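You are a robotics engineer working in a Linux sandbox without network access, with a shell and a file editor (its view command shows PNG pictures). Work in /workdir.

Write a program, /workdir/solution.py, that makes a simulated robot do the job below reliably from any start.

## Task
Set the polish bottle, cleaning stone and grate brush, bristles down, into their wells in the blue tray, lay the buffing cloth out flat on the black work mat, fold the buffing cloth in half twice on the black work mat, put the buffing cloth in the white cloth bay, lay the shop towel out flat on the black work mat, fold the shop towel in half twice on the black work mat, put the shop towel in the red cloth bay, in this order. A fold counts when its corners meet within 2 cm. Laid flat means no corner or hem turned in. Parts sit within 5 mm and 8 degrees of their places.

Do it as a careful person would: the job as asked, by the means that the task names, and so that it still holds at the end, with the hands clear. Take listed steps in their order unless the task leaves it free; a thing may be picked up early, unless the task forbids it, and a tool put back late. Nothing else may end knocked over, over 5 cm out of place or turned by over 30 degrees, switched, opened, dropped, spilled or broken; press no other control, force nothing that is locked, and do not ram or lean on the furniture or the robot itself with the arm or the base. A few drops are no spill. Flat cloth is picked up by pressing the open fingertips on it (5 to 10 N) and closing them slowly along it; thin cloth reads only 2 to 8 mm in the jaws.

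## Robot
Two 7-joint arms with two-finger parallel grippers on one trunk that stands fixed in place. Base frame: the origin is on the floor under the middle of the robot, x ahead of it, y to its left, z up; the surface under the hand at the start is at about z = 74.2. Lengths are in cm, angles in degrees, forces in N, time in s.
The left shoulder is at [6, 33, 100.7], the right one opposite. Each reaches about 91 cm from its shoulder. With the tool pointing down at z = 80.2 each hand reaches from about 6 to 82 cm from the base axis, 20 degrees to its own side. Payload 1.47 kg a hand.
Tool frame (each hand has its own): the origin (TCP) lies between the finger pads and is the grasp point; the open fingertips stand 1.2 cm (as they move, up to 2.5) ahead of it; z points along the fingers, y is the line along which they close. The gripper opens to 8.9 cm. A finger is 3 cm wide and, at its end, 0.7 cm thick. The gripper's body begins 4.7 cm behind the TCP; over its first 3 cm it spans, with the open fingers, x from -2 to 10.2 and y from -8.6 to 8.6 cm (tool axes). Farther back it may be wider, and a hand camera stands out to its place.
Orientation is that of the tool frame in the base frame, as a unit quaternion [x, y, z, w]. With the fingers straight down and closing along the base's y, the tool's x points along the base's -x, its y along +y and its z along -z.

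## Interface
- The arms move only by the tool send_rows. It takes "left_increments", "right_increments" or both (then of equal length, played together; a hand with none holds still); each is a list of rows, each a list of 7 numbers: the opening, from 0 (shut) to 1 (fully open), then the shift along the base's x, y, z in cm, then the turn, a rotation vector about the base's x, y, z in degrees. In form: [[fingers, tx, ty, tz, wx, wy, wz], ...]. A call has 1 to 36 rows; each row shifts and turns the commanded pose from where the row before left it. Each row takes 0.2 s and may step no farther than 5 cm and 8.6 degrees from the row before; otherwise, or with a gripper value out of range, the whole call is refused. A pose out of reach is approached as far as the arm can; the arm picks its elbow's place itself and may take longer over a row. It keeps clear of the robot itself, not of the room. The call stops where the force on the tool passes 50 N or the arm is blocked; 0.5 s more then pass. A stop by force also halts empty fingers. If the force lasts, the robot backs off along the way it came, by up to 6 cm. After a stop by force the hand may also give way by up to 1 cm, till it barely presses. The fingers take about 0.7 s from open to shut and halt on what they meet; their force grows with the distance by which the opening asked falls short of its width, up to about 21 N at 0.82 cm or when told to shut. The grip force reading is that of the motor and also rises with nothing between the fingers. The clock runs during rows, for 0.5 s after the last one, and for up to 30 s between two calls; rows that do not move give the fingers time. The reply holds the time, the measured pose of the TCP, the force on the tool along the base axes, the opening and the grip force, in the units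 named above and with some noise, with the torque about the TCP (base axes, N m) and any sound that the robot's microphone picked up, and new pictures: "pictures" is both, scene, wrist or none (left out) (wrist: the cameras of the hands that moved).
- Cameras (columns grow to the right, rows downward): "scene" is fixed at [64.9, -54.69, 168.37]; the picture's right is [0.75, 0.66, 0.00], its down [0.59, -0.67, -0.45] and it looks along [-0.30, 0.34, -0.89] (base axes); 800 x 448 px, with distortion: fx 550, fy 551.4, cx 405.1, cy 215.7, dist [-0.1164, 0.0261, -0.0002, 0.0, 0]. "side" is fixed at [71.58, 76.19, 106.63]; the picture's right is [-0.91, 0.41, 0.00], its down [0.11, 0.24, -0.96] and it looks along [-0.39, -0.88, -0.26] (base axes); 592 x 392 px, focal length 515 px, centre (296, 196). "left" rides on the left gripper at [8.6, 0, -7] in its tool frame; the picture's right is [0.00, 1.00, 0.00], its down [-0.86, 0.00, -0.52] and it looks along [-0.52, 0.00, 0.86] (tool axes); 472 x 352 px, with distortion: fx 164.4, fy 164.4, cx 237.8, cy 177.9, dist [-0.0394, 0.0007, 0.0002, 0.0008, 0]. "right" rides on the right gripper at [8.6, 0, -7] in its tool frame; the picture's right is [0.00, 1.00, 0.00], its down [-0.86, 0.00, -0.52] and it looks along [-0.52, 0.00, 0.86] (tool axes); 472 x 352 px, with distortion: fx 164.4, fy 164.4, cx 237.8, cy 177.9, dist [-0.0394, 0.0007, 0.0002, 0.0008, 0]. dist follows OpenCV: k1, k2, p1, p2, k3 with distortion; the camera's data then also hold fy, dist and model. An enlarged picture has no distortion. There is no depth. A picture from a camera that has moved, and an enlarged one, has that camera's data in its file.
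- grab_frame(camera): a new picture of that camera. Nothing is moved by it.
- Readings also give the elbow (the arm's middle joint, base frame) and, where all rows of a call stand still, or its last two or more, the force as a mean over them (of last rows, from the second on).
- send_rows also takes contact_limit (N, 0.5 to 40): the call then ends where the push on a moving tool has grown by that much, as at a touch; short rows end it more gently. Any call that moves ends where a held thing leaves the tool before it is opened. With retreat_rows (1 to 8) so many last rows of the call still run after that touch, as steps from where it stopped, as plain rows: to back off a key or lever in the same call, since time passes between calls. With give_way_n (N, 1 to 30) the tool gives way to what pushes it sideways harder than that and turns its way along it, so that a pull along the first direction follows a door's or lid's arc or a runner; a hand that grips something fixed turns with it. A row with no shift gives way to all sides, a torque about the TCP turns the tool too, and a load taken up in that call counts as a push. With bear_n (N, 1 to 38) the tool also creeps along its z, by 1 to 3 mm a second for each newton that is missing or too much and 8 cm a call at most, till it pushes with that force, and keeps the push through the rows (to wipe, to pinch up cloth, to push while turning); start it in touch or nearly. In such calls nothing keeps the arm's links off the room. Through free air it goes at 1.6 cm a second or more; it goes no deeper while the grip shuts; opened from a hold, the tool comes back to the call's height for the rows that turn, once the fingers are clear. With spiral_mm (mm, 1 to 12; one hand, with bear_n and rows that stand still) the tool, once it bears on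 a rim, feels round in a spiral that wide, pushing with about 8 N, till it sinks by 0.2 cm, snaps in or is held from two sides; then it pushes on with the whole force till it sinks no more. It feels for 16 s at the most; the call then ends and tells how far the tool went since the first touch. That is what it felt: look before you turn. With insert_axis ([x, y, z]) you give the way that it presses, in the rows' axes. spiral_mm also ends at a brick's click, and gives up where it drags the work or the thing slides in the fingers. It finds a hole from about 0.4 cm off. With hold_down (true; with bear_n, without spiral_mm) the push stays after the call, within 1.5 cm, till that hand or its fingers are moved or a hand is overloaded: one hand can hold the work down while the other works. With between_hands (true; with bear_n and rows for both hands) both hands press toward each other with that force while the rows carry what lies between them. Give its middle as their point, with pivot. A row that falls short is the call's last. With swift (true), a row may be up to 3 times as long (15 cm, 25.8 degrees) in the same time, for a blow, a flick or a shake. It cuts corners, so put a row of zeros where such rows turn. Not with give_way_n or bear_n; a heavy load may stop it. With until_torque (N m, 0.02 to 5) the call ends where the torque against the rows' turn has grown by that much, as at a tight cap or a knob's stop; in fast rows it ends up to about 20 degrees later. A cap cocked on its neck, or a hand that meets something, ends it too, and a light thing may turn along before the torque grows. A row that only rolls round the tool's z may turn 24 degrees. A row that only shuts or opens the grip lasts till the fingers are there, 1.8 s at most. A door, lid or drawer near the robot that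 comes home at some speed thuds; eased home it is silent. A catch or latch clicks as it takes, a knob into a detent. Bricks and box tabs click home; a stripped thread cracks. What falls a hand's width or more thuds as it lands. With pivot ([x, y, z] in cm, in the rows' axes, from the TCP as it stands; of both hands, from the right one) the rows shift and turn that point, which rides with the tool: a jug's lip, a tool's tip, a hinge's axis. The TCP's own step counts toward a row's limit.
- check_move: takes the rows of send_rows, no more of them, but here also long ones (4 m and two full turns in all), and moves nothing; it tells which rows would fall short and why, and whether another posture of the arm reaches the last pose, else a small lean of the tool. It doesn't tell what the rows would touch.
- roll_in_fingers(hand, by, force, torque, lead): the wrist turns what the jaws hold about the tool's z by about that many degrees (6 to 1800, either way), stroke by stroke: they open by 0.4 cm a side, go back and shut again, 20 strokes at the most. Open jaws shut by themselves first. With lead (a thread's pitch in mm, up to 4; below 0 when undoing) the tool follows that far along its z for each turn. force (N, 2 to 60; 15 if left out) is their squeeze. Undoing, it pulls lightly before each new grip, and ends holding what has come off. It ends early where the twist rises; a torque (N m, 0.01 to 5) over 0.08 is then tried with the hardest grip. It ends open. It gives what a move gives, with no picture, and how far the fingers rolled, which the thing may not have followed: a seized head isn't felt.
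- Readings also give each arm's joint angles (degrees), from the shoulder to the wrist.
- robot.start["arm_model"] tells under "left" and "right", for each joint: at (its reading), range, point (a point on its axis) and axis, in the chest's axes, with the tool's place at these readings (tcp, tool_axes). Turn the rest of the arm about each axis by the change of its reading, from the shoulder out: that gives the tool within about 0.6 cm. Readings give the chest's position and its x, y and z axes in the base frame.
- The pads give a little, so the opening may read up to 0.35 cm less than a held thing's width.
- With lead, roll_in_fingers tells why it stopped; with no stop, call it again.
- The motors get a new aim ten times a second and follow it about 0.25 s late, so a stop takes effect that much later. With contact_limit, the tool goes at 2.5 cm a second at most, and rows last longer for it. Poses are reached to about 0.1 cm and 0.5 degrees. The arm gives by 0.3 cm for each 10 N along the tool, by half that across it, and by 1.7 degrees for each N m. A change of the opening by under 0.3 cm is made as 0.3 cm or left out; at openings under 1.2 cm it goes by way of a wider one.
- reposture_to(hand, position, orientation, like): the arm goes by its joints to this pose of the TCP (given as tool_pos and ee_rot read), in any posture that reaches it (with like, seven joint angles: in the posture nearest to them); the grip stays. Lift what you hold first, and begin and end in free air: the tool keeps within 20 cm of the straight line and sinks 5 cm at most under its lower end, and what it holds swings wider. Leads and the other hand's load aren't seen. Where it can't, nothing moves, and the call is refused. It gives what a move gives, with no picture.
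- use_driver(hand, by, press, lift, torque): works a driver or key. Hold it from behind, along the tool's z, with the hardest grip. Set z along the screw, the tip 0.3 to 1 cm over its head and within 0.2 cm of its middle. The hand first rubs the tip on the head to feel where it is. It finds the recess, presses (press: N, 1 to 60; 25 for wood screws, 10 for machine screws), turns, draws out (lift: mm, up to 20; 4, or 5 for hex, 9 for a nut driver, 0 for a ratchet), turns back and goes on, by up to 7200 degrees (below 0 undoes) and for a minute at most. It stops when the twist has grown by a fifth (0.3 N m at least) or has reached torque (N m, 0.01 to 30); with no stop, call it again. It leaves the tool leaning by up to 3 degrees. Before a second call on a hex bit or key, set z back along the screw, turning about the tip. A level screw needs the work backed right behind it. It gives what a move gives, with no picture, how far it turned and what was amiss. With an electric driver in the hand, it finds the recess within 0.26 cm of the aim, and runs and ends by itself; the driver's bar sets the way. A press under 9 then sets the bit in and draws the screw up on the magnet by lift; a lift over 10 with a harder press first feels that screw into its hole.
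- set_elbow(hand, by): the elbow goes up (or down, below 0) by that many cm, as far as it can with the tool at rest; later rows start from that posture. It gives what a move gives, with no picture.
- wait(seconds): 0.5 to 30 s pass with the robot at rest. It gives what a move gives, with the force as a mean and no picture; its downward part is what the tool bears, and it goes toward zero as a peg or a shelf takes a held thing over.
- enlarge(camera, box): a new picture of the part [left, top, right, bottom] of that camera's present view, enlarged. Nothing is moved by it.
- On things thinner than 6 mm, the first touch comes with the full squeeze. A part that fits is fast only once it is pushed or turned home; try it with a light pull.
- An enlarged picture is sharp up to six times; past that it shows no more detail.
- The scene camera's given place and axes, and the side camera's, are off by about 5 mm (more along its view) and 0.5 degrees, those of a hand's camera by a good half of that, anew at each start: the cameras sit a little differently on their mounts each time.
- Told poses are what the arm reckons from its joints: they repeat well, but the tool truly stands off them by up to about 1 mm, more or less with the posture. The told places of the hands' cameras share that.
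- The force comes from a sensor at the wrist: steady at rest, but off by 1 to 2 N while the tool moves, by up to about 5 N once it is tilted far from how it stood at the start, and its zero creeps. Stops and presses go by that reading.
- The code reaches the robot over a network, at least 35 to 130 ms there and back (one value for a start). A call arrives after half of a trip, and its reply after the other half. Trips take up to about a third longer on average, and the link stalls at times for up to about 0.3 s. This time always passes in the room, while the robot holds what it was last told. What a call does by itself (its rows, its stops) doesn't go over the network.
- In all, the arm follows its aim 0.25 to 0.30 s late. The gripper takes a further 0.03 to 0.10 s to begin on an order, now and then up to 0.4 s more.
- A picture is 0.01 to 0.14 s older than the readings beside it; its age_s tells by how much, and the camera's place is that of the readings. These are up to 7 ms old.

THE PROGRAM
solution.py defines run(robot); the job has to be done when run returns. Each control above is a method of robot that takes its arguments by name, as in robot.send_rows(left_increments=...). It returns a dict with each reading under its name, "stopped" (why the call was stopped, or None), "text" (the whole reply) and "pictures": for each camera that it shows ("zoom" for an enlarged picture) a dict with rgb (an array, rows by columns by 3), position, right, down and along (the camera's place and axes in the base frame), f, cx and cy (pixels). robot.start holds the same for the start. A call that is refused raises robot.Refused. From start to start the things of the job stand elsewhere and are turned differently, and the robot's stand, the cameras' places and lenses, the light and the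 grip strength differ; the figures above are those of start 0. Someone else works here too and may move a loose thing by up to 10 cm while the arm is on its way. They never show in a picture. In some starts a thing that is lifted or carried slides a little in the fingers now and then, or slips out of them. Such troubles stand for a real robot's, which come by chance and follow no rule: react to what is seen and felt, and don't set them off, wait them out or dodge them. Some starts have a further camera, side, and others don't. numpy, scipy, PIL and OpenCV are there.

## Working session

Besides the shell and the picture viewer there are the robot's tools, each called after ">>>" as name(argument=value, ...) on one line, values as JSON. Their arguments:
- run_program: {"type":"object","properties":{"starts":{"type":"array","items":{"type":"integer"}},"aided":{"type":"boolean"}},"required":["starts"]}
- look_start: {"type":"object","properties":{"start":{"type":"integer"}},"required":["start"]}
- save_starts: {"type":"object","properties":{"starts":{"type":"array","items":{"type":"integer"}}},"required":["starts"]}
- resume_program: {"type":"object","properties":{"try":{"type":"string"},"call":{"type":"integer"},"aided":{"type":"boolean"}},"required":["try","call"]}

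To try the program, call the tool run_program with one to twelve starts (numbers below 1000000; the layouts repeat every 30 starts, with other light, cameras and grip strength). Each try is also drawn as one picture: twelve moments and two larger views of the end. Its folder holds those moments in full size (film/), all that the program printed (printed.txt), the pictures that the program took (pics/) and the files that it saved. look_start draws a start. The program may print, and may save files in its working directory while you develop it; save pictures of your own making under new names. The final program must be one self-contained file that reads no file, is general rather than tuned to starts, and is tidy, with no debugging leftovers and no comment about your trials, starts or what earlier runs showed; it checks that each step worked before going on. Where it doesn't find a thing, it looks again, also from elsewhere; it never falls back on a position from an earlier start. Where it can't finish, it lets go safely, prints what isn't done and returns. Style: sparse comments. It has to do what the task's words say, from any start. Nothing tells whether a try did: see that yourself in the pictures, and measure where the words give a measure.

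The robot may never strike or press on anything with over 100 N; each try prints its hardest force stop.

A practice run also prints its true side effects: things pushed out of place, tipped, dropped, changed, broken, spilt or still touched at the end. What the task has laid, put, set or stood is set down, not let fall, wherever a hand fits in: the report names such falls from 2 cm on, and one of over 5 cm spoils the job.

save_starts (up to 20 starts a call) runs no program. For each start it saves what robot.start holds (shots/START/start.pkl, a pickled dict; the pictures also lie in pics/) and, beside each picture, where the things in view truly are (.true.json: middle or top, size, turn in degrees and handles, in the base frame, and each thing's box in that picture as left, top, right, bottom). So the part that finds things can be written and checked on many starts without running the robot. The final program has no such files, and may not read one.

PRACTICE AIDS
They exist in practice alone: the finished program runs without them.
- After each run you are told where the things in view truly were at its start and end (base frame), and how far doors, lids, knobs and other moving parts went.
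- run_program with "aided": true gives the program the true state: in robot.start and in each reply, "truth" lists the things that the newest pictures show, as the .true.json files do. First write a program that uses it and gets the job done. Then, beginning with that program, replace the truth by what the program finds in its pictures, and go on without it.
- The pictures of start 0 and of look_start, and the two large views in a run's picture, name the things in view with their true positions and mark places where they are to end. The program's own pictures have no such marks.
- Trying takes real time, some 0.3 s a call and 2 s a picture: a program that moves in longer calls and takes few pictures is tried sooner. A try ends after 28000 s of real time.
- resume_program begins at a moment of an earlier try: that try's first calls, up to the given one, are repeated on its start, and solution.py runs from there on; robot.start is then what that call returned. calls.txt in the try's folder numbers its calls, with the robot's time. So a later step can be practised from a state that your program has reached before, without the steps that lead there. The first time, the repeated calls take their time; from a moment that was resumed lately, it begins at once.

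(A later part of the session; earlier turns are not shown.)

```bash
cd /workdir; cat src/p6_cloth.py
```

```text
# ---------------------------------------------------------------- handling cloth

INSET = 1.7
# Paths of the hands: distance along the way, height, lean.
TRAIL = ((-12, 101.5, 0), (5.6, 84, 10), (9.6, 79.3, 28), (10.2, 77.1, 35))
FLIP = ((20.8, 83.5, 0), (15.9, 86.5, 0), (9.9, 85, 5), (6, 80.5, 12), (2.3, 78.3, 12))
LIFT_OFF = ((1.5, 81.4, 20), (5, 85.9, 5), (9, 88.9, 0), (10, 93.4, 0), (10, 104, 0))
SLIDE_IN = ((4, 99, 30), (11.5, 95, 30), (10.5, 91, 30), (4, 86.5, 30), (-.5, 82.5, 30), (-6.2, 77.8, 30))
SCOOP_FROM_HEM = 4.6
# A packet's layers, from the top: how far their corners follow a stroke, and how high they stand.
FOLLOW, RISE = np.array([[.75], [.5], [.25], [0]]), vec(1.4, 1.1, .3, 0)
TUNE = dict(delta=0, under=0, twist=0, left=3.4)


class Grip:
    """A pinch at a cloth's edge: the inner finger rests on the cloth, the outer one sweeps the edge toward it."""

    def __init__(self, edge, out, yaw, layers=1, bite=BITE - .1):
        self.edge, self.out, self.yaw, self.layers, self.bite = edge, out, yaw, layers, bite
        self.widths = np.linspace(bite + 1.3, .7, 10)

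    def pose(self, width, lean, inward, height, finger):
        """The station that has the tip of the inner (1) or outer (-1) finger so far inward of the edge, and so high."""
        _, across, along = tool_axes(self.yaw, -self.out * lean).T
        tip = vec(self.edge - self.out * inward, MAT + height)
        place = tip - along * finger_reach(width) + finger * across * np.sign(across[:2] @ self.out) * width / 2
        return dict(to=place, yaw=self.yaw, lean=-self.out * lean, width=width)

    def station(self, width, above=0):
        """The hand leans just enough for the outer finger to reach the mat beside the cloth."""
        drop, steepest = (.11, 2.5) if self.layers == 1 else (.19, 6)
        return self.pose(width, min(np.degrees(drop / (width + .7)), steepest), self.bite, drop - .1 + above, 1)

    def under(self, inward, width, above=0):
        return self.pose(width, 35, inward, .45 + above, -1)

    def sweep(self):
        stations = [self.station(width) for width in self.widths]
        return [dict(rows=3)] + [dict(by=(b['to'] - a['to']) * (1, 1, 0), lean=b['lean'], width=b['width']) for a, b in zip(stations, stations[1:])]


class Folder(Bench):
    def __init__(self, robot):
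        super().__init__(robot)
        self.cloth = self.last_seen = self.flat = None

    def work_spot(self):
        """Where the middle of a spread cloth is best: on the mat, in easy reach, and away from the bottle."""
        x, y = self.mat.place[:2]
        spot = vec(np.clip(47, x - 1, x + 1.6), y + 1)
        return spot + (-.6, .8) if spare_reach('left', vec(spot - (0, CLOTH / 2), MAT)) < 3 else spot

    def see(self, views, around):
        low = np.maximum(around - 26, self.mat.place[:2] - (23, 50))
        high = np.minimum(around + 26, self.mat.place[:2] + (40, 59))
        return find_sheet(self.cloth, views, Grid(low, high, .15), MAT + .1)

    def look_over(self, around, height):
        x, y = np.clip(around[0], 40, 56), around[1]
        if y > self.mat.place[1] + 12:
            self.make_way('left')
            goals = {'left': (vec(x, y, height + 8), 270)}
        elif y < self.mat.place[1] - 20:
            goals = {'right': (vec(max(around[0], 34), y + 6, height), -270)}
        else:
            y = max(y, self.mat.place[1] - 8)
            goals = {'left': (vec(x, y + 12, height), 270), 'right': (vec(x, y - 12, height), -90)}
        self.fly(goals, 92 if len(goals) == 1 else 90)
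        return [self.look(hand) for hand in goals]

    def inspect(self):
        """The cloth's whole outline, sought first where it was last known to be."""
        mat = self.mat.place[:2]
        for around in (self.last_seen, mat + (0, 34), mat, mat + (14, 36), mat + (0, 18), mat - (0, 15)):
            views = []
            for height in (94, 97, 100):
                views = views + self.look_over(around, height)
                sheet = self.see(views, around)
                if not sheet:
                    break
                around = self.last_seen = sheet.centre
                if sheet.is_whole:
                    return sheet
        raise Trouble(f'the {self.cloth.name} is not to be found')

    def close_ups(self, corners):
        """For each hand, an enlarged picture from straight above of a corner, given with its ways out."""
        spots, goals = {h: corner - 2 * ways.sum(0) for h, (corner, ways) in corners.items()}, {}
        for h, spot in spots.items():
            yaw = 270 if h == 'left' else -90 if spot[1] > self.tray.place[1] + 9 else -270
            goals[h] = vec(np.clip(spot[0], 32, 62), spot[1] + 8.6 * toward(yaw)[1], 92), yaw
        self.fly(goals, 90)
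        views = {}
        for h, spot in spots.items():
            pixel = np.clip(self.look(h).project(vec(spot, MAT + 1))[0], (62, 46), (410, 306))
            box = [int(v) for v in vec(pixel - (62, 46), pixel + (62, 46))]
            views[h] = View(self.call_camera('enlarge', h, box=box), self.mounts[h])
            HOOK(self, 'close', h, *corners[h])
        return views

    def lower_corner(self, sheet, k):
        """Where a near corner of the bottom layer is: as on the flat cloth, unless that has been moved."""
        return self.flat.corners[k] if norm(self.flat.corners[k] - sheet.corners[k]) < 3 else sheet.corners[k]

    def aim(self, sheet, grips_on, play=1.5):
        """Hovers over the grips that grips_on names for an outline, and returns them as seen from there."""
        grips = grips_on(sheet)
        if len(grips) > 1 and norm(grips['left'].edge - grips['right'].edge) < 18:
            raise Trouble('there is no room for both hands on the cloth')
        self.fly({h: (vec(g.station(4)['to'][:2], 86), g.yaw) for h, g in grips.items()}, 86)
        closer = self.see(sheet.views + [self.look(h) for h in grips], sheet.centre)
        if not closer or max(norm(grips[h].edge - g.edge) for h, g in grips_on(closer).items()) > play:
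            raise Trouble('the cloth is not where it was')
        return grips_on(closer)

    def pinch(self, grips):
        self.move({h: [g.station(g.widths[0], above) for above in (4, .8)] for h, g in grips.items()})
        self.move({h: [dict(g.station(g.widths[0], .25), rows=2), dict(rows=1)] for h, g in grips.items()})
        self.move({h: g.sweep() for h, g in grips.items()}, bear_n=6, may_empty=True)
        self.move({h: [dict(by=-.22 * self.axes(h)[:, 2], rows=2)] for h in grips}, may_empty=True)
        self.shut(list(grips))

    def shut(self, hands):
        """Shuts the jaws hard: on soft cloth they may halt early, and then need a new run at it."""
        loose = hands
        for again in range(4):
            if again:
                self.move({h: [dict(width=self.opening(h) + .4)] for h in loose}, may_empty=True)
            self.move({h: [dict(width=0)] for h in loose}, may_empty=True)
            loose = [h for h in loose if self.now[h + '_gripper_force'] < 11]
            if not loose:
                break

    def check_pinch(self, hands):
        if any(self.opening(h) < .08 or self.width[h] > 0 for h in hands):
            raise Trouble('the cloth is not in the fingers')

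    def corner_grip(self, sheet, side, end, yaw):
        """The grip on that side of the outline, at its first (0) or second (1) corner."""
        out = sheet.outs[side]
        place = sheet.corners[(side + end) % 4] + leftward(out) * INSET * (1 - 2 * end)
        return Grip(sheet.edge(place, out), out, yaw + wrap(bearing(out) + 90 - yaw, 180))

    def far_grips(self, sheet):
        return {'right': self.corner_grip(sheet, 1, 0, -90), 'left': self.corner_grip(sheet, 1, 1, 270)}

    def tighten(self, most):
        """Draws the hem between the hands straight, and returns half their distance."""
        along = unit(self.place('left') - self.place('right'))
        self.move({h: [dict(by=SIDE[h] * along * most / 2, rows=int(most / .25))] for h in HANDS}, contact_limit=2)
        pull = (self.force('right') - self.force('left')) @ along / 2
        self.move({h: [dict(by=-SIDE[h] * along * np.clip((pull - .5) * .04, 0, .3), rows=2)] for h in HANDS})
        self.check_pinch(HANDS)
        return norm(self.place('left') - self.place('right')) / 2

    def carry_hem(self, half, stations, **options):
        """Moves the hem between the hands through stations of its middle, its outward bearing, and a lean along that."""
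        paths = {h: [] for h in HANDS}
        for middle, angle, lean in stations:
            for h, yaw in zip(HANDS, (270, -90)):
                place = middle + vec(leftward(toward(angle)), 0) * SIDE[h] * half
                paths[h].append(dict(to=place, yaw=yaw + angle, lean=toward(angle) * lean + reaching_lean(h, place) * (place[2] > 85)))
        self.move(paths, **options)
        self.check_pinch(HANDS)

    def press(self, strokes, shift=None, layers=1, lean=(0, 0), **options):
        """Shut fingers come down on the cloth along their stations, press on it, and draw it along."""
        paths = {}
        for h, (way, yaw) in strokes.items():
            axes = tool_axes(yaw, lean)
            tip = axes[:, 2] * finger_reach(0) - UP * (np.abs(axes[2, :2]) @ (1.5, .7))
            paths[h] = [dict(to=vec(xy, MAT - .1 + .1 * layers + up) - tip, yaw=yaw, lean=lean, width=0, rows=2) for xy, up in way]
        self.move({h: [dict(path[0], z=80)] + path for h, path in paths.items()}, may_empty=True)
        self.move({h: [dict(rows=2)] + ([dict(by=vec(shift[h], 0), rows=int(2 * norm(shift[h])) + 1)] if shift else []) for h in strokes},
                  bear_n=3, may_empty=True, **options)

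    def press_drag(self, strokes, *how):
        self.press(strokes, *how)
        self.move({h: [dict(by=.6 * UP, rows=2), dict(z=80)] for h in strokes}, may_empty=True)

    def slip_off(self, hands):
        self.move({h: [dict(width=1.8, rows=2), dict(by=-3 * self.axes(h)[:, 2], rows=2), dict(z=82, lean=(0, 0))] for h in hands}, may_empty=True)

    def shortfall(self, sheet):
        return -spare_reach('right', self.far_grips(sheet)['right'].station(4)['to'])

    def fetch(self, sheet):
        """Draws the far hem toward the right hand's reach with a left fingertip on a corner; it must not cross the mat's edge."""
        self.make_way('left')
        need, (x, y) = self.shortfall(sheet) + 1.5, self.mat.place[:2]
        left_lags = bearing(sheet.outs[1]) < -12 and sheet.tips[NEAR_LEFT][0] > max(34, x - 15)
        k, side = (NEAR_LEFT, 2) if left_lags else (NEAR_RIGHT, 0)
        spot = sheet.tips[k] - vec(1.1, 1.7) @ sheet.ways_out(k)
        nearest = max(29, x - (20 if spot[1] > y + 18.3 else 16))
        shift = vec(max(nearest - spot[0], sheet.sides[side] - CLOTH - min(need / .6, 10)), min(y + 19 - sheet.rim[:, 1].min(), 0))
        if shift[0] > -3:
            spot = sheet.corners[FAR_RIGHT] - 2.2 * (sheet.outs[0] + sheet.outs[1])
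            aside = np.clip(sheet.corners[FAR_RIGHT][1] - y - 17.5, 0, need / .75)
            shift = -vec(np.clip((need - aside * .75) / .6, 0, max(sheet.sides[0] - 21, 1)), aside)
        self.fly({'left': (vec(spot, 86), 270)}, 86)
        self.press_drag({'left': ([(spot, 0)], 270)}, {'left': shift})
        self.last_seen = sheet.centre + shift / 2

    def spread(self, sheet):
        """Lifts the cloth by its far corners till it hangs free, and lays it out trailing."""
        self.pinch(self.aim(sheet, self.far_grips))
        self.check_pinch(HANDS)
        self.move({h: [dict(by=vec(-sheet.outs[1], 3))] for h in HANDS}, step=2)
        half = self.tighten(3)
        spot = self.last_seen = self.work_spot()
        middle, angle = (self.place('left') + self.place('right')) / 2, bearing(self.place('left') - self.place('right')) - 90
        self.carry_hem(half, [(vec(max(middle[0] - 10, 36), middle[1] - 2, 104), angle, 0), (vec(max(spot[0] - 17, 27.5), spot[1], 104), 0, 0)], step=3)
        self.carry_hem(half, [(vec(spot + (x, 0), z), 0, lean) for x, z, lean in TRAIL], step=2)
        self.slip_off(HANDS)

    def iron(self, sheet):
        """Presses out the arch that the pinch leaves along the far hem, and takes up the slack at the near corners."""
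        out = sheet.outs[1]
        for marks in ((.065, .66), (.34, .935)):
            edges = [sheet.edge(sheet.corners[FAR_RIGHT] + leftward(out) * mark * sheet.sides[1], out) for mark in marks]
            self.press_drag({h: ([(edge - out * inward, up) for inward, up in ((.7, 1.6), (1.2, .7), (1.5, .15))], yaw + bearing(out))
                             for h, yaw, edge in zip(('right', 'left'), (-90, 270), edges)})
        spots = {h: sheet.corners[k] - 2 * (sheet.outs[k] + sheet.outs[k - 1]) for h, k in (('right', NEAR_RIGHT), ('left', NEAR_LEFT))}
        self.press_drag({h: ([(spots[h], .15)], self.yaw(h)) for h in HANDS}, {h: -1.6 * out + .4 * SIDE[h] * leftward(out) for h in HANDS})

    def crimp(self, sheet):
        """Leaves a slight ridge by the near right corner, so that this layer will later rise in the pinch with the one above."""
        grip, bite = self.corner_grip(sheet, 0, 0, 0), self.cloth.bite
        over, wide, narrow = (grip.pose(width, 0, bite, height, 1) for width, height in ((bite - .6, .8), (bite - .6, .1), (bite * .35, .1)))
        self.fly({'right': (wide['to'] + 5 * UP, grip.yaw)}, 86)
        self.go('right', over, dict(wide, rows=3))
        self.go('right', dict(rows=3), dict(by=(narrow['to'] - wide['to']) * (1, 1, 0), width=narrow['width'], rows=5), bear_n=6, may_empty=True)
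        self.go('right', dict(by=vec(grip.out * .4, 1.5), width=1.8, rows=2), dict(z=84), may_empty=True)

    def smooth_off(self, ahead, strokes):
        """Lets a turned-over edge go, strokes it open with the trailing fingers by these lengths, and presses it down to these heights."""
        paths = {}
        for h, (length, height) in strokes.items():
            low = MAT + finger_reach(2.4) + height
            paths[h] = [dict(by=vec(ahead * .8, 0), width=2.4, rows=2),
                        dict(by=vec(ahead * (length - 2.2), 0), z=low + 1, lean=self.lean(h) - ahead * (self.lean(h) @ ahead), rows=3),
                        dict(by=vec(ahead * 1.2, 0), z=low + .4, rows=3), dict(by=vec(ahead * .2, 0), z=low, rows=3), dict(rows=2),
                        dict(by=vec(ahead * .3, 1), rows=2), dict(z=82)]
        self.move(paths, may_empty=True)

    def first_fold(self, sheet):
        """Far corners onto near corners."""
        self.flat = sheet
        self.crimp(sheet)
        self.pinch(self.aim(sheet, self.far_grips))
        self.check_pinch(HANDS)
        self.move({h: [dict(by=vec(-sheet.outs[1] * 1.5, 3))] for h in HANDS}, step=2)
        half = self.tighten(1.5)
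        out = sheet.outs[3]
        goal = sheet.corners[[NEAR_LEFT, NEAR_RIGHT]].mean(0) - out * .3 - leftward(out) * TUNE['delta']
        self.last_seen = goal - out * CLOTH / 4
        self.carry_hem(half, [(vec(goal - out * s, z), bearing(-out) + 1.4, lean) for s, z, lean in FLIP], step=2)
        self.smooth_off(out, {h: (3.5, .15) for h in HANDS})

    def true_up(self, sheet):
        """Draws the upper layer onto the lower corners if it misses them: by its hem where it falls short, else near the crease."""
        corners = {h: (self.lower_corner(sheet, k), sheet.ways_out(k)) for h, k in (('right', NEAR_RIGHT), ('left', NEAR_LEFT))}
        views, strokes, shifts, worst = self.close_ups(corners), {}, {}, 0
        for h, (corner, ways) in corners.items():
            top = (raised_corners(self.cloth, views[h], corner, ways[::-1]) + [corner])[0]
            miss = top - corner
            SEEN(self, 'hem', h, ways @ miss)
            spot = top - vec(9.5 if miss @ ways[0] > 0 else 3.5, 3.5) @ ways
            strokes[h], shifts[h] = ([(spot, 1), (spot, .3)], 90 + 180 * SIDE[h]), -.8 * miss + (0, .2)
            worst = max(worst, norm(miss))
        if not 1.5 < worst < 6:
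            return False
        self.fly({h: (vec(way[0][0], 84), yaw) for h, (way, yaw) in strokes.items()}, 86)
        self.press_drag(strokes, shifts, 2)
        return True

    def second_fold(self, sheet):
        """Right end onto left end. The hands lean apart, to have room so close together."""
        start, goal = (self.lower_corner(sheet, k) for k in (NEAR_RIGHT, NEAR_LEFT))
        out, far = sheet.outs[0], leftward(sheet.outs[0])
        bites, leans = {'left': max(TUNE['left'], self.cloth.bite), 'right': self.cloth.bite}, {'left': -14, 'right': 12}
        self.pinch(self.aim(sheet, lambda s: {'right': Grip(s.edge(start + far * INSET, out), out, bearing(far), 2, bites['right'])}))
        HOOK(self, 'right')
        inset = (self.place('right')[:2] - start) @ far
        if not .25 < self.opening('right') < .8:
            raise Trouble('the two layers are not both in the fingers')
        self.go('right', dict(by=vec(-far * .65, 0), z=77.3, lean=far * 15, rows=3))
        place = sheet.corners[FAR_RIGHT] - far * 1.8
        self.pinch(self.aim(sheet, lambda s: {'left': Grip(s.edge(place, out), out, bearing(far) + 180, 2, bites['left'])}, 4))
        HOOK(self, 'left')
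        self.check_pinch(HANDS)
        apart = (self.place('left') - self.place('right'))[:2] @ far + .5
        share = np.clip((spare_reach('left', self.place('left')) - 2) / 5, 0, 1)
        self.move({'left': [dict(by=vec(-out + far * .6 * share, 3), lean=far * leans['left'] * share)],
                   'right': [dict(by=vec(-out + far * .1 * share, 3), lean=far * (15 - 3 * share))]}, step=2)
        if self.shows([start + far * a - out * b for a in (.8, 1.4, 2, 2.6) for b in (.3, .7, 1.1, 1.5)]):
            raise Trouble('a layer has stayed on the mat')
        paths, ahead = {}, sheet.outs[2]
        across = -leftward(ahead)
        for h in HANDS:
            line, short = goal + across * (inset + .4 + apart * (h == 'left')), BITE - bites[h]
            paths[h] = [dict(to=vec(line - ahead * (s + short * (s - CLOTH / 2) / 12), z), yaw=bearing(across) + 180 * (h == 'left'),
                             lean=across * leans[h] - ahead * lean) for s, z, lean in FLIP]
        self.last_seen = sheet.centre + ahead * CLOTH / 4
        self.move(paths, step=2)
        self.check_pinch(HANDS)
        self.smooth_off(ahead, {'left': (bites['left'] + .5, 1.2), 'right': (bites['right'] + .5, .45)})
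        self.move({h: [dict(by=vec(-far * leans[h] / 3, 4), lean=(0, 0))] for h in HANDS})
        self.park('left')
        low = MAT + finger_reach(0) + .8
        self.go('right', *[dict(to=vec(goal + across * INSET - ahead * s, low + up), width=0, rows=rows)
                           for s, up, rows in ((6, 4, 1), (6, .2, 3), (5, 0, 2), (1.5, 0, 6), (.8, .8, 2), (.8, 4, 1))], may_empty=True)

    def shows(self, spots):
        """Whether the right hand's camera sees the cloth on some of these spots of the mat."""
        view = View(self.call_camera('grab_frame', 'right'), self.mounts['right'])
        uv, seen = view.project(layers((spots, MAT + .1)))
        share = colour(self.cloth.tint, view.sample(uv[None]))[0] * seen
        SEEN(self, 'behind', share.sum(), seen.sum())
        return share.sum() > 3

    def scoop(self, grip):
        """One finger slides under the edge, the other closes on it from above."""
        for depth, width in ((1.5, 4.5), (2.1, 3.5), (1, 4)):
            stages = [*np.linspace((depth - TUNE['under'] / 3, width), (depth + .2 - TUNE['under'] / 3, 2.6), 5), *np.linspace((depth + .2 - TUNE['under'] / 3, 2.6), (depth + .3 + TUNE['under'] / 3, 1.3), 5)]
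            self.go('right', dict(grip.under(*stages[0]), rows=6), dict(rows=1), *[grip.under(*stage) for stage in stages], dict(rows=1), may_empty=True)
            self.go('right', dict(grip.under(depth + .3 + TUNE['under'] * 2 / 3, .4), width=0), may_empty=True)
            if self.now['right_gripper_force'] < 11:
                self.shut(['right'])
            HOOK(self, 'closed')
            if self.opening('right') < .7:
                break
        self.check_pinch(['right'])

    def lift_packet(self, sheet):
        """Takes the packet by its last crease while the left hand holds it still, and lifts it till it hangs free."""
        out = sheet.outs[0]
        place = sheet.corners[NEAR_LEFT] + leftward(out) * SCOOP_FROM_HEM + out * 13
        grip = self.aim(sheet, lambda s: {'right': Grip(s.edge(place, out), out, bearing(out) - 90 * np.sign(self.cloth.bay[0]))})['right']
        self.go('right', grip.under(-1, 4.5, 5), grip.under(-.8, 4.5, .6), dict(grip.under(-.6, 4.5), rows=3))
        pin, yaw = sheet.edge(place, -out) + out * 3.9, bearing(out) + 360
        self.fly({'left': (vec(pin - out * 5, 86), yaw)}, 88)
        self.press({'left': ([(pin, 1.2), (pin, .3)], yaw)}, None, 4, out * 12, hold_down=True)
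        self.scoop(grip)
        self.go('left', dict(by=.6 * UP, rows=2), dict(by=vec(-out, 3)), dict(by=vec(-out * 14, 12), lean=(0, 0)), may_empty=True)
        HOOK(self, 'scooped')
        self.park('left')
        here = self.place('right')[:2]
        self.go('right', *[dict(to=vec(here - out * back, z), lean=-out * lean) for back, z, lean in LIFT_OFF], step=2)
        self.go('right', dict(yaw=min(self.yaw('right'), -130)))
        for _ in range(4):
            if self.raise_elbow('right'):
                return
            self.go('right', dict(by=vec(unit(SHOULDER['right'] - self.place('right')[:2]) * 4, 0)), step=2)
        raise Trouble('the right arm has no clear way to the bay')

    def put_away(self, sheet):
        """Draws the packet in over the bay's outer wall, so that it lies down in one piece."""
        self.refit_tray()
        self.lift_packet(sheet)
        side, yaw = np.sign(self.cloth.bay[0]), bearing(self.tray.axes[:, 0]) - 270
        outward, hem = self.tray.axes[:2, :2].T * side
        bay = self.in_tray(self.cloth.bay)[:2] + hem * (6.5 - SCOOP_FROM_HEM)
        self.go('right', dict(to=vec(max(bay[0], 40), bay[1], 104), yaw=yaw), step=3)
        self.raise_elbow('right', 8)
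        HOOK(self, 'over')
        self.last_seen = bay
        tilt = side * toward(np.clip(bearing(bay - SHOULDER['right']), -4, 4))
        self.go('right', *[dict(to=vec(bay + outward * s, z), yaw=yaw + TUNE['twist'] * ramp(s, -6.2, 2), lean=tilt * lean) for s, z, lean in SLIDE_IN], step=1.5)
        self.check_pinch(['right'])
        self.go('right', dict(by=vec(-outward * .4, .3), width=2.4, rows=2), dict(by=vec(-outward, 2), rows=3), dict(by=3 * UP), dict(z=92, lean=(0, 0)), may_empty=True)

    def square_up(self, bottom, ways, room, enough):
        """Strokes the packet's upper layers onto its bottom corner, and returns how far apart the four corners then lie."""
        strokes, lead = Grid((-3, -3), (5.1, 4.1), .2).xy.reshape(-1, 2), vec(0, 1)
        for attempt in range(4):
            view = self.close_ups({'right': (bottom, ways)})['right']
            ends = sorted((ways @ (end - bottom) for end in raised_corners(self.cloth, view, bottom, ways)), key=lambda end: end[1])
            if not ends:
                return np.inf
            top = ends[0]
            lead = np.clip(ends[1] - top, (-1, 0), (.7, 3)) if len(ends) > 1 else lead
            corners = np.array([top, top + lead, (top + lead) / 2, (0, 0)])
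            shift = min(strokes, key=lambda s: widest_gap(np.c_[corners + FOLLOW * s, RISE]) + .04 * norm(s))
            gap = widest_gap(np.c_[corners, RISE])
            SEEN(self, 'corners', np.array(ends), bottom, ways, gap, shift)
            spot = bottom + (top - np.where(shift < -.4, 5.5, 2.6)) @ ways
            if gap < enough or gap > 5.5 or norm(shift) < .4 or attempt == 3 or min(room(spot), room(spot + shift @ ways)) < 2:
                return widest_gap(corners)
            yaw = wrist_yaw('right', spot, bearing(ways[0]), 180, -270)
            self.fly({'right': (vec(max(spot[0], 30), spot[1], 90), yaw)}, 90)
            self.press_drag({'right': ([(spot, 1.2), (spot, .3)], yaw)}, {'right': (shift + .15 * unit(shift)) @ ways}, 4, (-15 * (spot[0] < 32), 0))
            self.go('right', dict(to=vec(max(spot[0], 32), spot[1], 90), lean=(0, 0)))
            STEP(self, 'square', None)

    def room_on_mat(self, points):
        return room_within(points, self.mat, 2 * MAT_RIM[0])

    def room_in_bay(self, points):
        return room_within(points, Pose(self.in_tray(self.cloth.bay), self.tray.axes), BAY_SIZE)

    def settle(self, sheet):
        """Squares the packet up in its bay, where its bottom layer stands out at the hems."""
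        if self.room_in_bay(sheet.rim) < -1.5:
            return np.inf
        ways = self.tray.axes[:2, 1::-1].T * np.sign(self.cloth.bay[0])
        corner = sheet.corners[(sheet.corners @ ways.sum(0)).argmax()]
        close = find_sheet(self.cloth, self.close_ups({'right': (corner, ways)}).values(), Grid(corner - 7, corner + 7, .05), MAT + .2) or sheet
        return self.square_up(close.rim[(close.rim @ (vec(1, .35) @ ways)).argmax()], ways, self.room_in_bay, 1.7)

    def lay_down(self):
        """Lowers whatever cloth the hands hold onto the mat and lets it go."""
        holding = [h for h in HANDS if self.width[h] < .1 and self.opening(h) > .08]
        if holding and min(self.place(h)[2] for h in holding) > 81:
            shift = self.work_spot() - np.mean([self.place(h)[:2] for h in holding], 0)
            if norm(shift) > 20:
                self.move({h: [dict(z=104, lean=(0, 0)), dict(by=vec(shift - (6, 0), 0))] for h in holding}, step=3)
                shift = vec(12, 0)
            self.move({h: [dict(by=vec(shift * .8, 0), z=78.5)] for h in holding}, step=2)
            self.last_seen = self.work_spot()
        elif holding:
            self.move({h: [dict(z=min(self.place(h)[2], 77.8))] for h in holding}, step=2, may_empty=True)

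    def withdraw(self):
        """Opens the hands a little and takes them up and apart, the left one first."""
        def rise(hand):
            here = self.place(hand)
            inward = unit(SHOULDER[hand] - here[:2]) * np.clip(4 - spare_reach(hand, here), 0, 4)
            self.go(hand, dict(width=max(self.width[hand], 1.8), rows=2), dict(by=-2 * self.axes(hand)[:, 2] + vec(inward, 0), rows=2),
                    dict(z=max(here[2], 84)), may_empty=True)
        for step in (self.lay_down, lambda: rise('left'), lambda: self.park('left'), lambda: rise('right')):
            try:
                step()
            except Trouble as trouble:
                print(f'While letting go: {trouble}')

    def lay_flat_or_fold(self, sheet, tries):
        on_mat = self.room_on_mat(sheet.rim) > -.5 and self.shortfall(sheet) < 0
        if on_mat and sheet.measures(CLOTH, CLOTH, .75) and sheet.area > 712 and tries['iron'] >= tries['spread']:
            STEP(self, 'flat', sheet)
            self.first_fold(sheet)
        elif on_mat and sheet.measures(CLOTH, CLOTH, 3.2) and tries['iron'] < 2 * tries['spread']:
            tries['iron'] += 1
            self.iron(sheet)
        elif self.shortfall(sheet) > -.7:
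            self.fetch(sheet)
        else:
            tries['spread'] += 1
            self.flat = None
            self.spread(sheet)

    def pack(self, cloth):
        """Takes the cloth into its bay, each step chosen by the outline that the last one left; returns the gap of its corners."""
        self.cloth, self.flat, tries = cloth, None, Counter()
        self.last_seen = self.mat.place[:2] + cloth.bay * (1.4, 0) + (3, 36)
        while tries['step'] < 24 and tries['trouble'] < 6:
            tries['step'] += 1
            try:
                sheet = self.inspect()
                if self.room_in_bay(sheet.centre) > 0:
                    STEP(self, 'bay', sheet)
                    tries['trouble'] += 3
                    return self.settle(sheet)
                if self.flat and sheet.area < 300:
                    STEP(self, 'fold2', sheet)
                    self.park('left')
                    self.square_up(self.lower_corner(sheet, NEAR_LEFT), sheet.ways_out(NEAR_LEFT), self.room_on_mat, 1.85)
                    self.put_away(sheet)
                elif self.flat and sheet.measures(CLOTH / 2 + .3, CLOTH + .2, 3):
                    STEP(self, 'fold1', sheet)
                    tries['true up'] += 1
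                    if tries['true up'] > 4 or not self.true_up(sheet):
                        self.second_fold(sheet)
                else:
                    self.lay_flat_or_fold(sheet, tries)
            except Trouble as trouble:
                print(f'{cloth.name}: {trouble}')
                tries['trouble'] += 1
                self.withdraw()
        raise Trouble(f'the {cloth.name} is not folded in its bay')
```

```bash
cd /workdir; sed -i '1564s/PEEK = False/PEEK = True/' solution.py; sed -n 1440,1600p solution.py; cat src/p9_run.py
```

```text
def short(x):
    if isinstance(x, Pose): return f'<{x.place} {bearing(x.axes[:, 0]):.0f}>'
    if isinstance(x, (list, tuple)): return '(' + ' '.join(short(v) for v in x[:5]) + ')'
    if isinstance(x, dict): return '{' + ' '.join(f'{k}:{short(v)}' for k, v in x.items()) + '}'
    if isinstance(x, float): return f'{x:.2f}'
    if isinstance(x, np.ndarray): return str(x).replace('\n', '') if x.size < 13 else f'arr{x.shape}'
    if isinstance(x, Sheet): return f'[area {x.area:.0f} corners {x.corners.round(1).tolist()} sides {x.sides} gaps {x.gaps}]'
    if isinstance(x, Grip): return f'[{x.edge} yaw {x.yaw:.0f}]'
    if callable(x): return ''
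    if hasattr(x, 'name'): return x.name
    if isinstance(x, (View, Model, Grid, Mount)) or hasattr(x, 'robot'): return ''
    return str(x)
class Spy:
    def __init__(s, robot): s._r = robot; s.start = robot.start; s.Refused = robot.Refused; s.last = robot.start; s.note(robot.start)
    def note(s, r):
        if 'left_tool_pos' in r: s.last = r
        for t in r.get('truth') or []: TRUTH[t['name']] = t
    def __getattr__(s, name):
        def f(**k):
            CALLS[0] += 1; r = getattr(s._r, name)(**k); s.note(r)
            if name in ('send_rows', 'set_elbow', 'reposture_to'):
                hs = [h for h in HANDS if h + '_increments' in k or k.get('hand') == h]
                odd = [l[:200] for l in r['text'].split('\n') if any(w in l for w in ('out of reach', 'leant', 'sound', 'heard', 'spiral', 'felt'))]
                log(f'   #{CALLS[0]} t{r["time_s"]}', name[:4], {a: b for a, b in k.items() if 'incr' not in a} or '', *[f'{h[0]} {vec(r[h + "_tool_pos"])} F{r[h + "_ft_force"]} op {r[h + "_opening"]} gf {r[h + "_gripper_force"]} ey {r[h + "_elbow"][1]:.0f} j7 {r[h + "_joint angles"][6]:.0f} J{np.round(r[h + "_joint angles"][:5]).astype(int).tolist()}' for h in hs], (r['stopped'] or '')[15:75], *odd)
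            elif name == 'check_move': log(f'   #{CALLS[0]} check', r['text'][:200].replace('\n', ' '))
            elif name in ('grab_frame', 'enlarge'):
                p = list(r['pictures'].values())[0]; cam = k['camera']
                pickle.dump(dict(p, truth=r.get('truth'), hand=cam, offset=BENCH[0].mounts[cam].offset if cam in HANDS else None, white=BENCH[0].mounts[cam].white if cam in HANDS else None, pose={a: b for a, b in s.last.items() if a not in ('pictures', 'truth', 'arm_model')}), open(f'v{CALLS[0]:03d}.pkl', 'wb'))
                log(f'   #{CALLS[0]} {"look" if name == "grab_frame" else "zoom"} {cam}')
                for t in r.get('truth') or []:
                    if 'own_corners' in t and t['name'] == WATCH[0]:
                        c = np.array(t['own_corners']); D = lambda *p: vec([np.linalg.norm(c[i] - c[j]) for i, j in p]).round(1)
                        line = f"      true {str(c.round(1).tolist()).replace(' ', '')} d {D((0, 1), (1, 2), (2, 3), (3, 0), (0, 2), (1, 3))} open {t['lies_open']} top {t['top_z']}"
                        if line != getattr(s, 'line', 0): log(line)
                        s.line = line
                    elif t['name'] == WATCH[0]: log('      true', t['centre'], 'yaw', t['yaw'], 'tilt', t['tilt'])
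            return r
        return f
BENCH = [None]; WATCH = [None]
def traced(owner, name):
    g = getattr(owner, name) if owner else globals()[name]
    def f(*a, **k):
        if owner:
            BENCH[0] = a[0]
            for x in a[1:2]:
                if hasattr(x, 'name'): WATCH[0] = x.name
            log(name, short(a[1:]))
        out = g(*a, **k)
        if out is not None: log(' ->', name, short(out))
        return out
    setattr(owner, name, f) if owner else globals().__setitem__(name, f)
def trace(owner, *names):
    for n in names:
        if owner is None or hasattr(owner, n): traced(owner, n)
trace(Bench, 'survey', 'calibrate_right', 'candidates', 'approach', 'locate', 'insert', 'is_seated', 'back_off', 'stow', 'rearrange', 'shift', 'refit_tray', 'free_spot', 'calibrate_left')
trace(None, 'fit')
trace(Folder, 'inspect', 'aim', 'pinch', 'tighten', 'fetch', 'spread', 'first_fold', 'second_fold', 'put_away', 'smooth', 'lay_out', 'pack', 'unfold', 'adjust', 'drop_cloth')
def state(b): log('STATE', CALLS[0], repr(dict(tray=(b.tray.place.tolist(), bearing(b.tray.axes[:, 0])), mat=(b.mat.place.tolist(), bearing(b.mat.axes[:, 0])), mounts={h: (m.offset.tolist(), m.white.tolist()) for h, m in b.mounts.items()})))
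def restore(robot, S):
    b = Folder(Spy(robot)); BENCH[0] = b; b.seated = list(PARTS)
    b.tray, b.mat = (Pose(S[k][0], turn(0, 0, S[k][1])) for k in ('tray', 'mat'))
    for h, (o, w) in S['mounts'].items(): b.mounts[h].offset, b.mounts[h].white = vec(o), np.float32(w)
    b.last_seen = b.work_spot(); state(b); return b
def zoom(b, h, box=(100, 60, 372, 260)): b.robot.enlarge(camera=h, box=list(box))
CAMS = {}
def peek(b, X, rad=9, cam='side'):
    if cam not in CAMS: CAMS[cam] = b.robot.grab_frame(camera=cam)['pictures'][cam]
    p = CAMS[cam]; H, W = p['rgb'].shape[:2]
    d = vec(X) - p['position']; z = d @ p['along']; u = p['cx'] + p['f'] * (d @ p['right']) / z; v = p['cy'] + p['f'] * (d @ p['down']) / z; w = p['f'] * rad / z
    b.robot.enlarge(camera=cam, box=[int(max(0, u - w)), int(max(0, v - w * .6)), int(min(W, u + w)), int(min(H, v + w * .6))])
def true(cloth): return np.array(TRUTH[cloth.name]['own_corners'])
def tr(b, tag='', h='right'): log('TAG', tag); b.robot.grab_frame(camera=h)
def pats(b, ways, layers, hover=2.5):
    touch = MAT + finger_reach(0) + .1 * layers - .05
    b.move({h: [dict(z=max(b.place(h)[2], 82), width=0), dict(to=vec(w[0][0][0], 82), yaw=w[0][1], lean=(0, 0))] for h, w in ways.items()})
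    b.move({h: [s for pts, yaw in w for s in [dict(to=vec(pts[0], touch + hover), yaw=yaw, rows=2)] + [dict(to=vec(p, touch + (.35 if k < len(pts) - 1 else 0)), rows=4) for k, p in enumerate(pts)] + [dict(rows=2), dict(z=touch + hover, rows=2)]] + [dict(z=84)] for h, w in ways.items()}, may_empty=True)
def tag(b, cloth, what):
    c = true(cloth); t = TRUTH[cloth.name]; D = lambda *p: vec([np.linalg.norm(c[i] - c[j]) for i, j in p]).round(1)
    log('RESULT', cloth.tint, what, '#%d' % CALLS[0], 'open', t['lies_open'], 'top', t['top_z'], str(c.round(1).tolist()).replace(' ', ''), D((0, 1), (1, 2), (2, 3), (3, 0), (0, 2), (1, 3)))
def rel(b, cloth, what, axis=None):
    tr(b); c = true(cloth); d = c[1:] - c[0]; P = np.linalg.norm(c[:, None] - c, axis=-1).max(); H = np.linalg.norm((c[:, None] - c)[..., :2], axis=-1).max()
    log('RESULT', cloth.tint, what, '#%d' % CALLS[0], 'hand', b.place('right').round(1), 'op', b.opening('right'), 'c0', c[0].round(1), 'rel', str(d.round(1).tolist()).replace(' ', ''), f'max {P:.1f} xy {H:.1f}')
def HOOK(b, what): pass
trace(Folder, 'crimp', 'true_up', 'square_up', 'withdraw', 'iron', 'scoop', 'settle', 'lift_packet')
STAGE = ['']
J = lambda a: str(np.round(a, 1).tolist()).replace(' ', '')
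def line4(cloth):
    c = true(cloth); D = np.linalg.norm(c[:, None] - c, axis=-1); H = np.linalg.norm((c[:, None] - c)[..., :2], axis=-1)
    return f'c0 {J(c[0])} rel {J(c[1:] - c[0])} max {D.max():.1f} xy {H.max():.1f}'
def SEEN(b, what, *a):
    c = true(b.cloth)[:, :2]
    if what == 'corners':
        ends, bottom, ways, gap, shift = a
        log('RESULT   corners', f'gap {gap:.1f} shift {J(shift)} err c0 {J(ways @ (bottom - c[0]))}', *[f'c{k + 1} {J(e - ways @ (c[k + 1] - bottom))}' for k, e in enumerate(ends)])
    else: log('RESULT  ', what, *[x if isinstance(x, str) else J(x) for x in a])
def HOOK(b, what, *a):
    if what == 'close': log('CLOSE2', b.cloth.tint, STAGE[0], a[0], CALLS[0], a[1].round(2).tolist(), a[2].round(3).tolist()); return
    if what in ('scooped', 'over'):
        tr(b); log('RESULT', b.cloth.tint, what, '#%d' % CALLS[0], line4(b.cloth))
        if what == 'over' and PEEK: peek(b, b.place('right') - 8 * UP, 16, 'scene')
        return
    if what == 'right': zoom(b, 'right', (170, 130, 302, 230))
    log('RESULT   hook', what, 'op', b.opening('right'), b.opening('left'), 'gf', b.now['right_gripper_force'])
def STEP(b, what, s):
    cloth = b.cloth; STAGE[0] = what
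    if s is None: tr(b)
    c = true(cloth); D = np.linalg.norm(c[:, None] - c, axis=-1)
    if what in ('fold2', 'bay', 'square'): line = line4(cloth)
    elif what == 'fold1': line = f'{J(c[2] - c[1])} {J(c[3] - c[0])} max {max(D[1, 2], D[0, 3]):.1f}'
    else: line = f"open {TRUTH[cloth.name]['lies_open']} top {TRUTH[cloth.name]['top_z']} {J(c)}"
    log('RESULT', cloth.tint, what, '#%d' % CALLS[0], line)
    if s: log('RESULT   seen', f'area {s.area:.0f} sides {s.sides.round(1)} gaps {s.gaps.round(1)} corners {J(s.corners)}'); state(b)
PEEK = False
def run(robot):
    b = Folder(Spy(robot)); BENCH[0] = b; MOST[0] = 7
    v = min(POSES, key=lambda p: norm(vec(p[1]) - vec(robot.start['right_tool_pos'], robot.start['left_tool_pos'])))[0]; TUNE.update(VARIANTS[v % len(VARIANTS)]); log('RESULT variant', VARIANTS[v % len(VARIANTS)])
    try:
        views = b.survey()
        for part in PARTS: b.stow(part, views)
        b.park('right'); b.calibrate_left(); state(b)
        for cloth in CLOTHS: b.pack(cloth)
        b.back_off()
    except Exception: print(traceback.format_exc()[-100:]); log(traceback.format_exc())
POSES = [(0, [41.94, -19.6, 105.22, 42.95, 17.17, 100.21]), (1, [43.18, -16.67, 107.59, 38.16, 26.13, 108.81]), (2, [29.51, -50.62, 98.36, 46.54, 22.31, 103.74]), (3, [45.78, -7.24, 100.44, 40.45, 22.44, 105.17]), (4, [39.71, -23.67, 106.5, 37.97, 9.6, 108.35]), (5, [43.04, -17.0, 100.64, 42.26, 19.0, 101.25]), (6, [43.0, -17.16, 105.04, 38.88, 25.17, 108.67]), (7, [37.81, -10.14, 107.14, 41.51, 20.55, 104.3]), (8, [41.26, -20.97, 106.85, 44.24, 13.6, 103.87]), (9, [39.02, -2.79, 105.99, 44.28, 37.61, 107.5]), (10, [44.04, -14.16, 106.43, 38.91, 25.04, 105.01]), (11, [41.71, -19.86, 103.03, 36.73, 13.44, 107.81])]
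PEEK = True
VARIANTS=[dict(delta=d, under=u, twist=t, left=l) for d, u, t, l in [(0,0,0,3.4),(.4,.8,34,2.7),(0,1.6,0,2.7),(.4,0,34,3.4),(0,.8,0,3.4),(.4,1.6,34,2.7),(.4,0,0,2.7),(0,.8,34,3.4),(.4,1.6,0,3.4),(0,0,34,2.7),(.4,.8,0,2.7),(0,1.6,34,3.4)]]


# ---------------------------------------------------------------- the job

def run(robot):
    folder, to_do = Folder(robot), list(PARTS + CLOTHS)
    try:
        views = folder.survey()
        for part in PARTS:
            folder.stow(part, views)
            to_do.remove(part)
        folder.park('right')
        folder.calibrate_left()
        for cloth in CLOTHS:
            gap = folder.pack(cloth)
            to_do.remove(cloth)
            if gap > 2:
                print(f'Not done: the {cloth.name} is at its bay, but its corners are not seen to meet within 2 cm.')
    except Trouble as trouble:
        print(f'Stopped: {trouble}. Not done: {", ".join(thing.name for thing in to_do)}.')
    folder.back_off()
```

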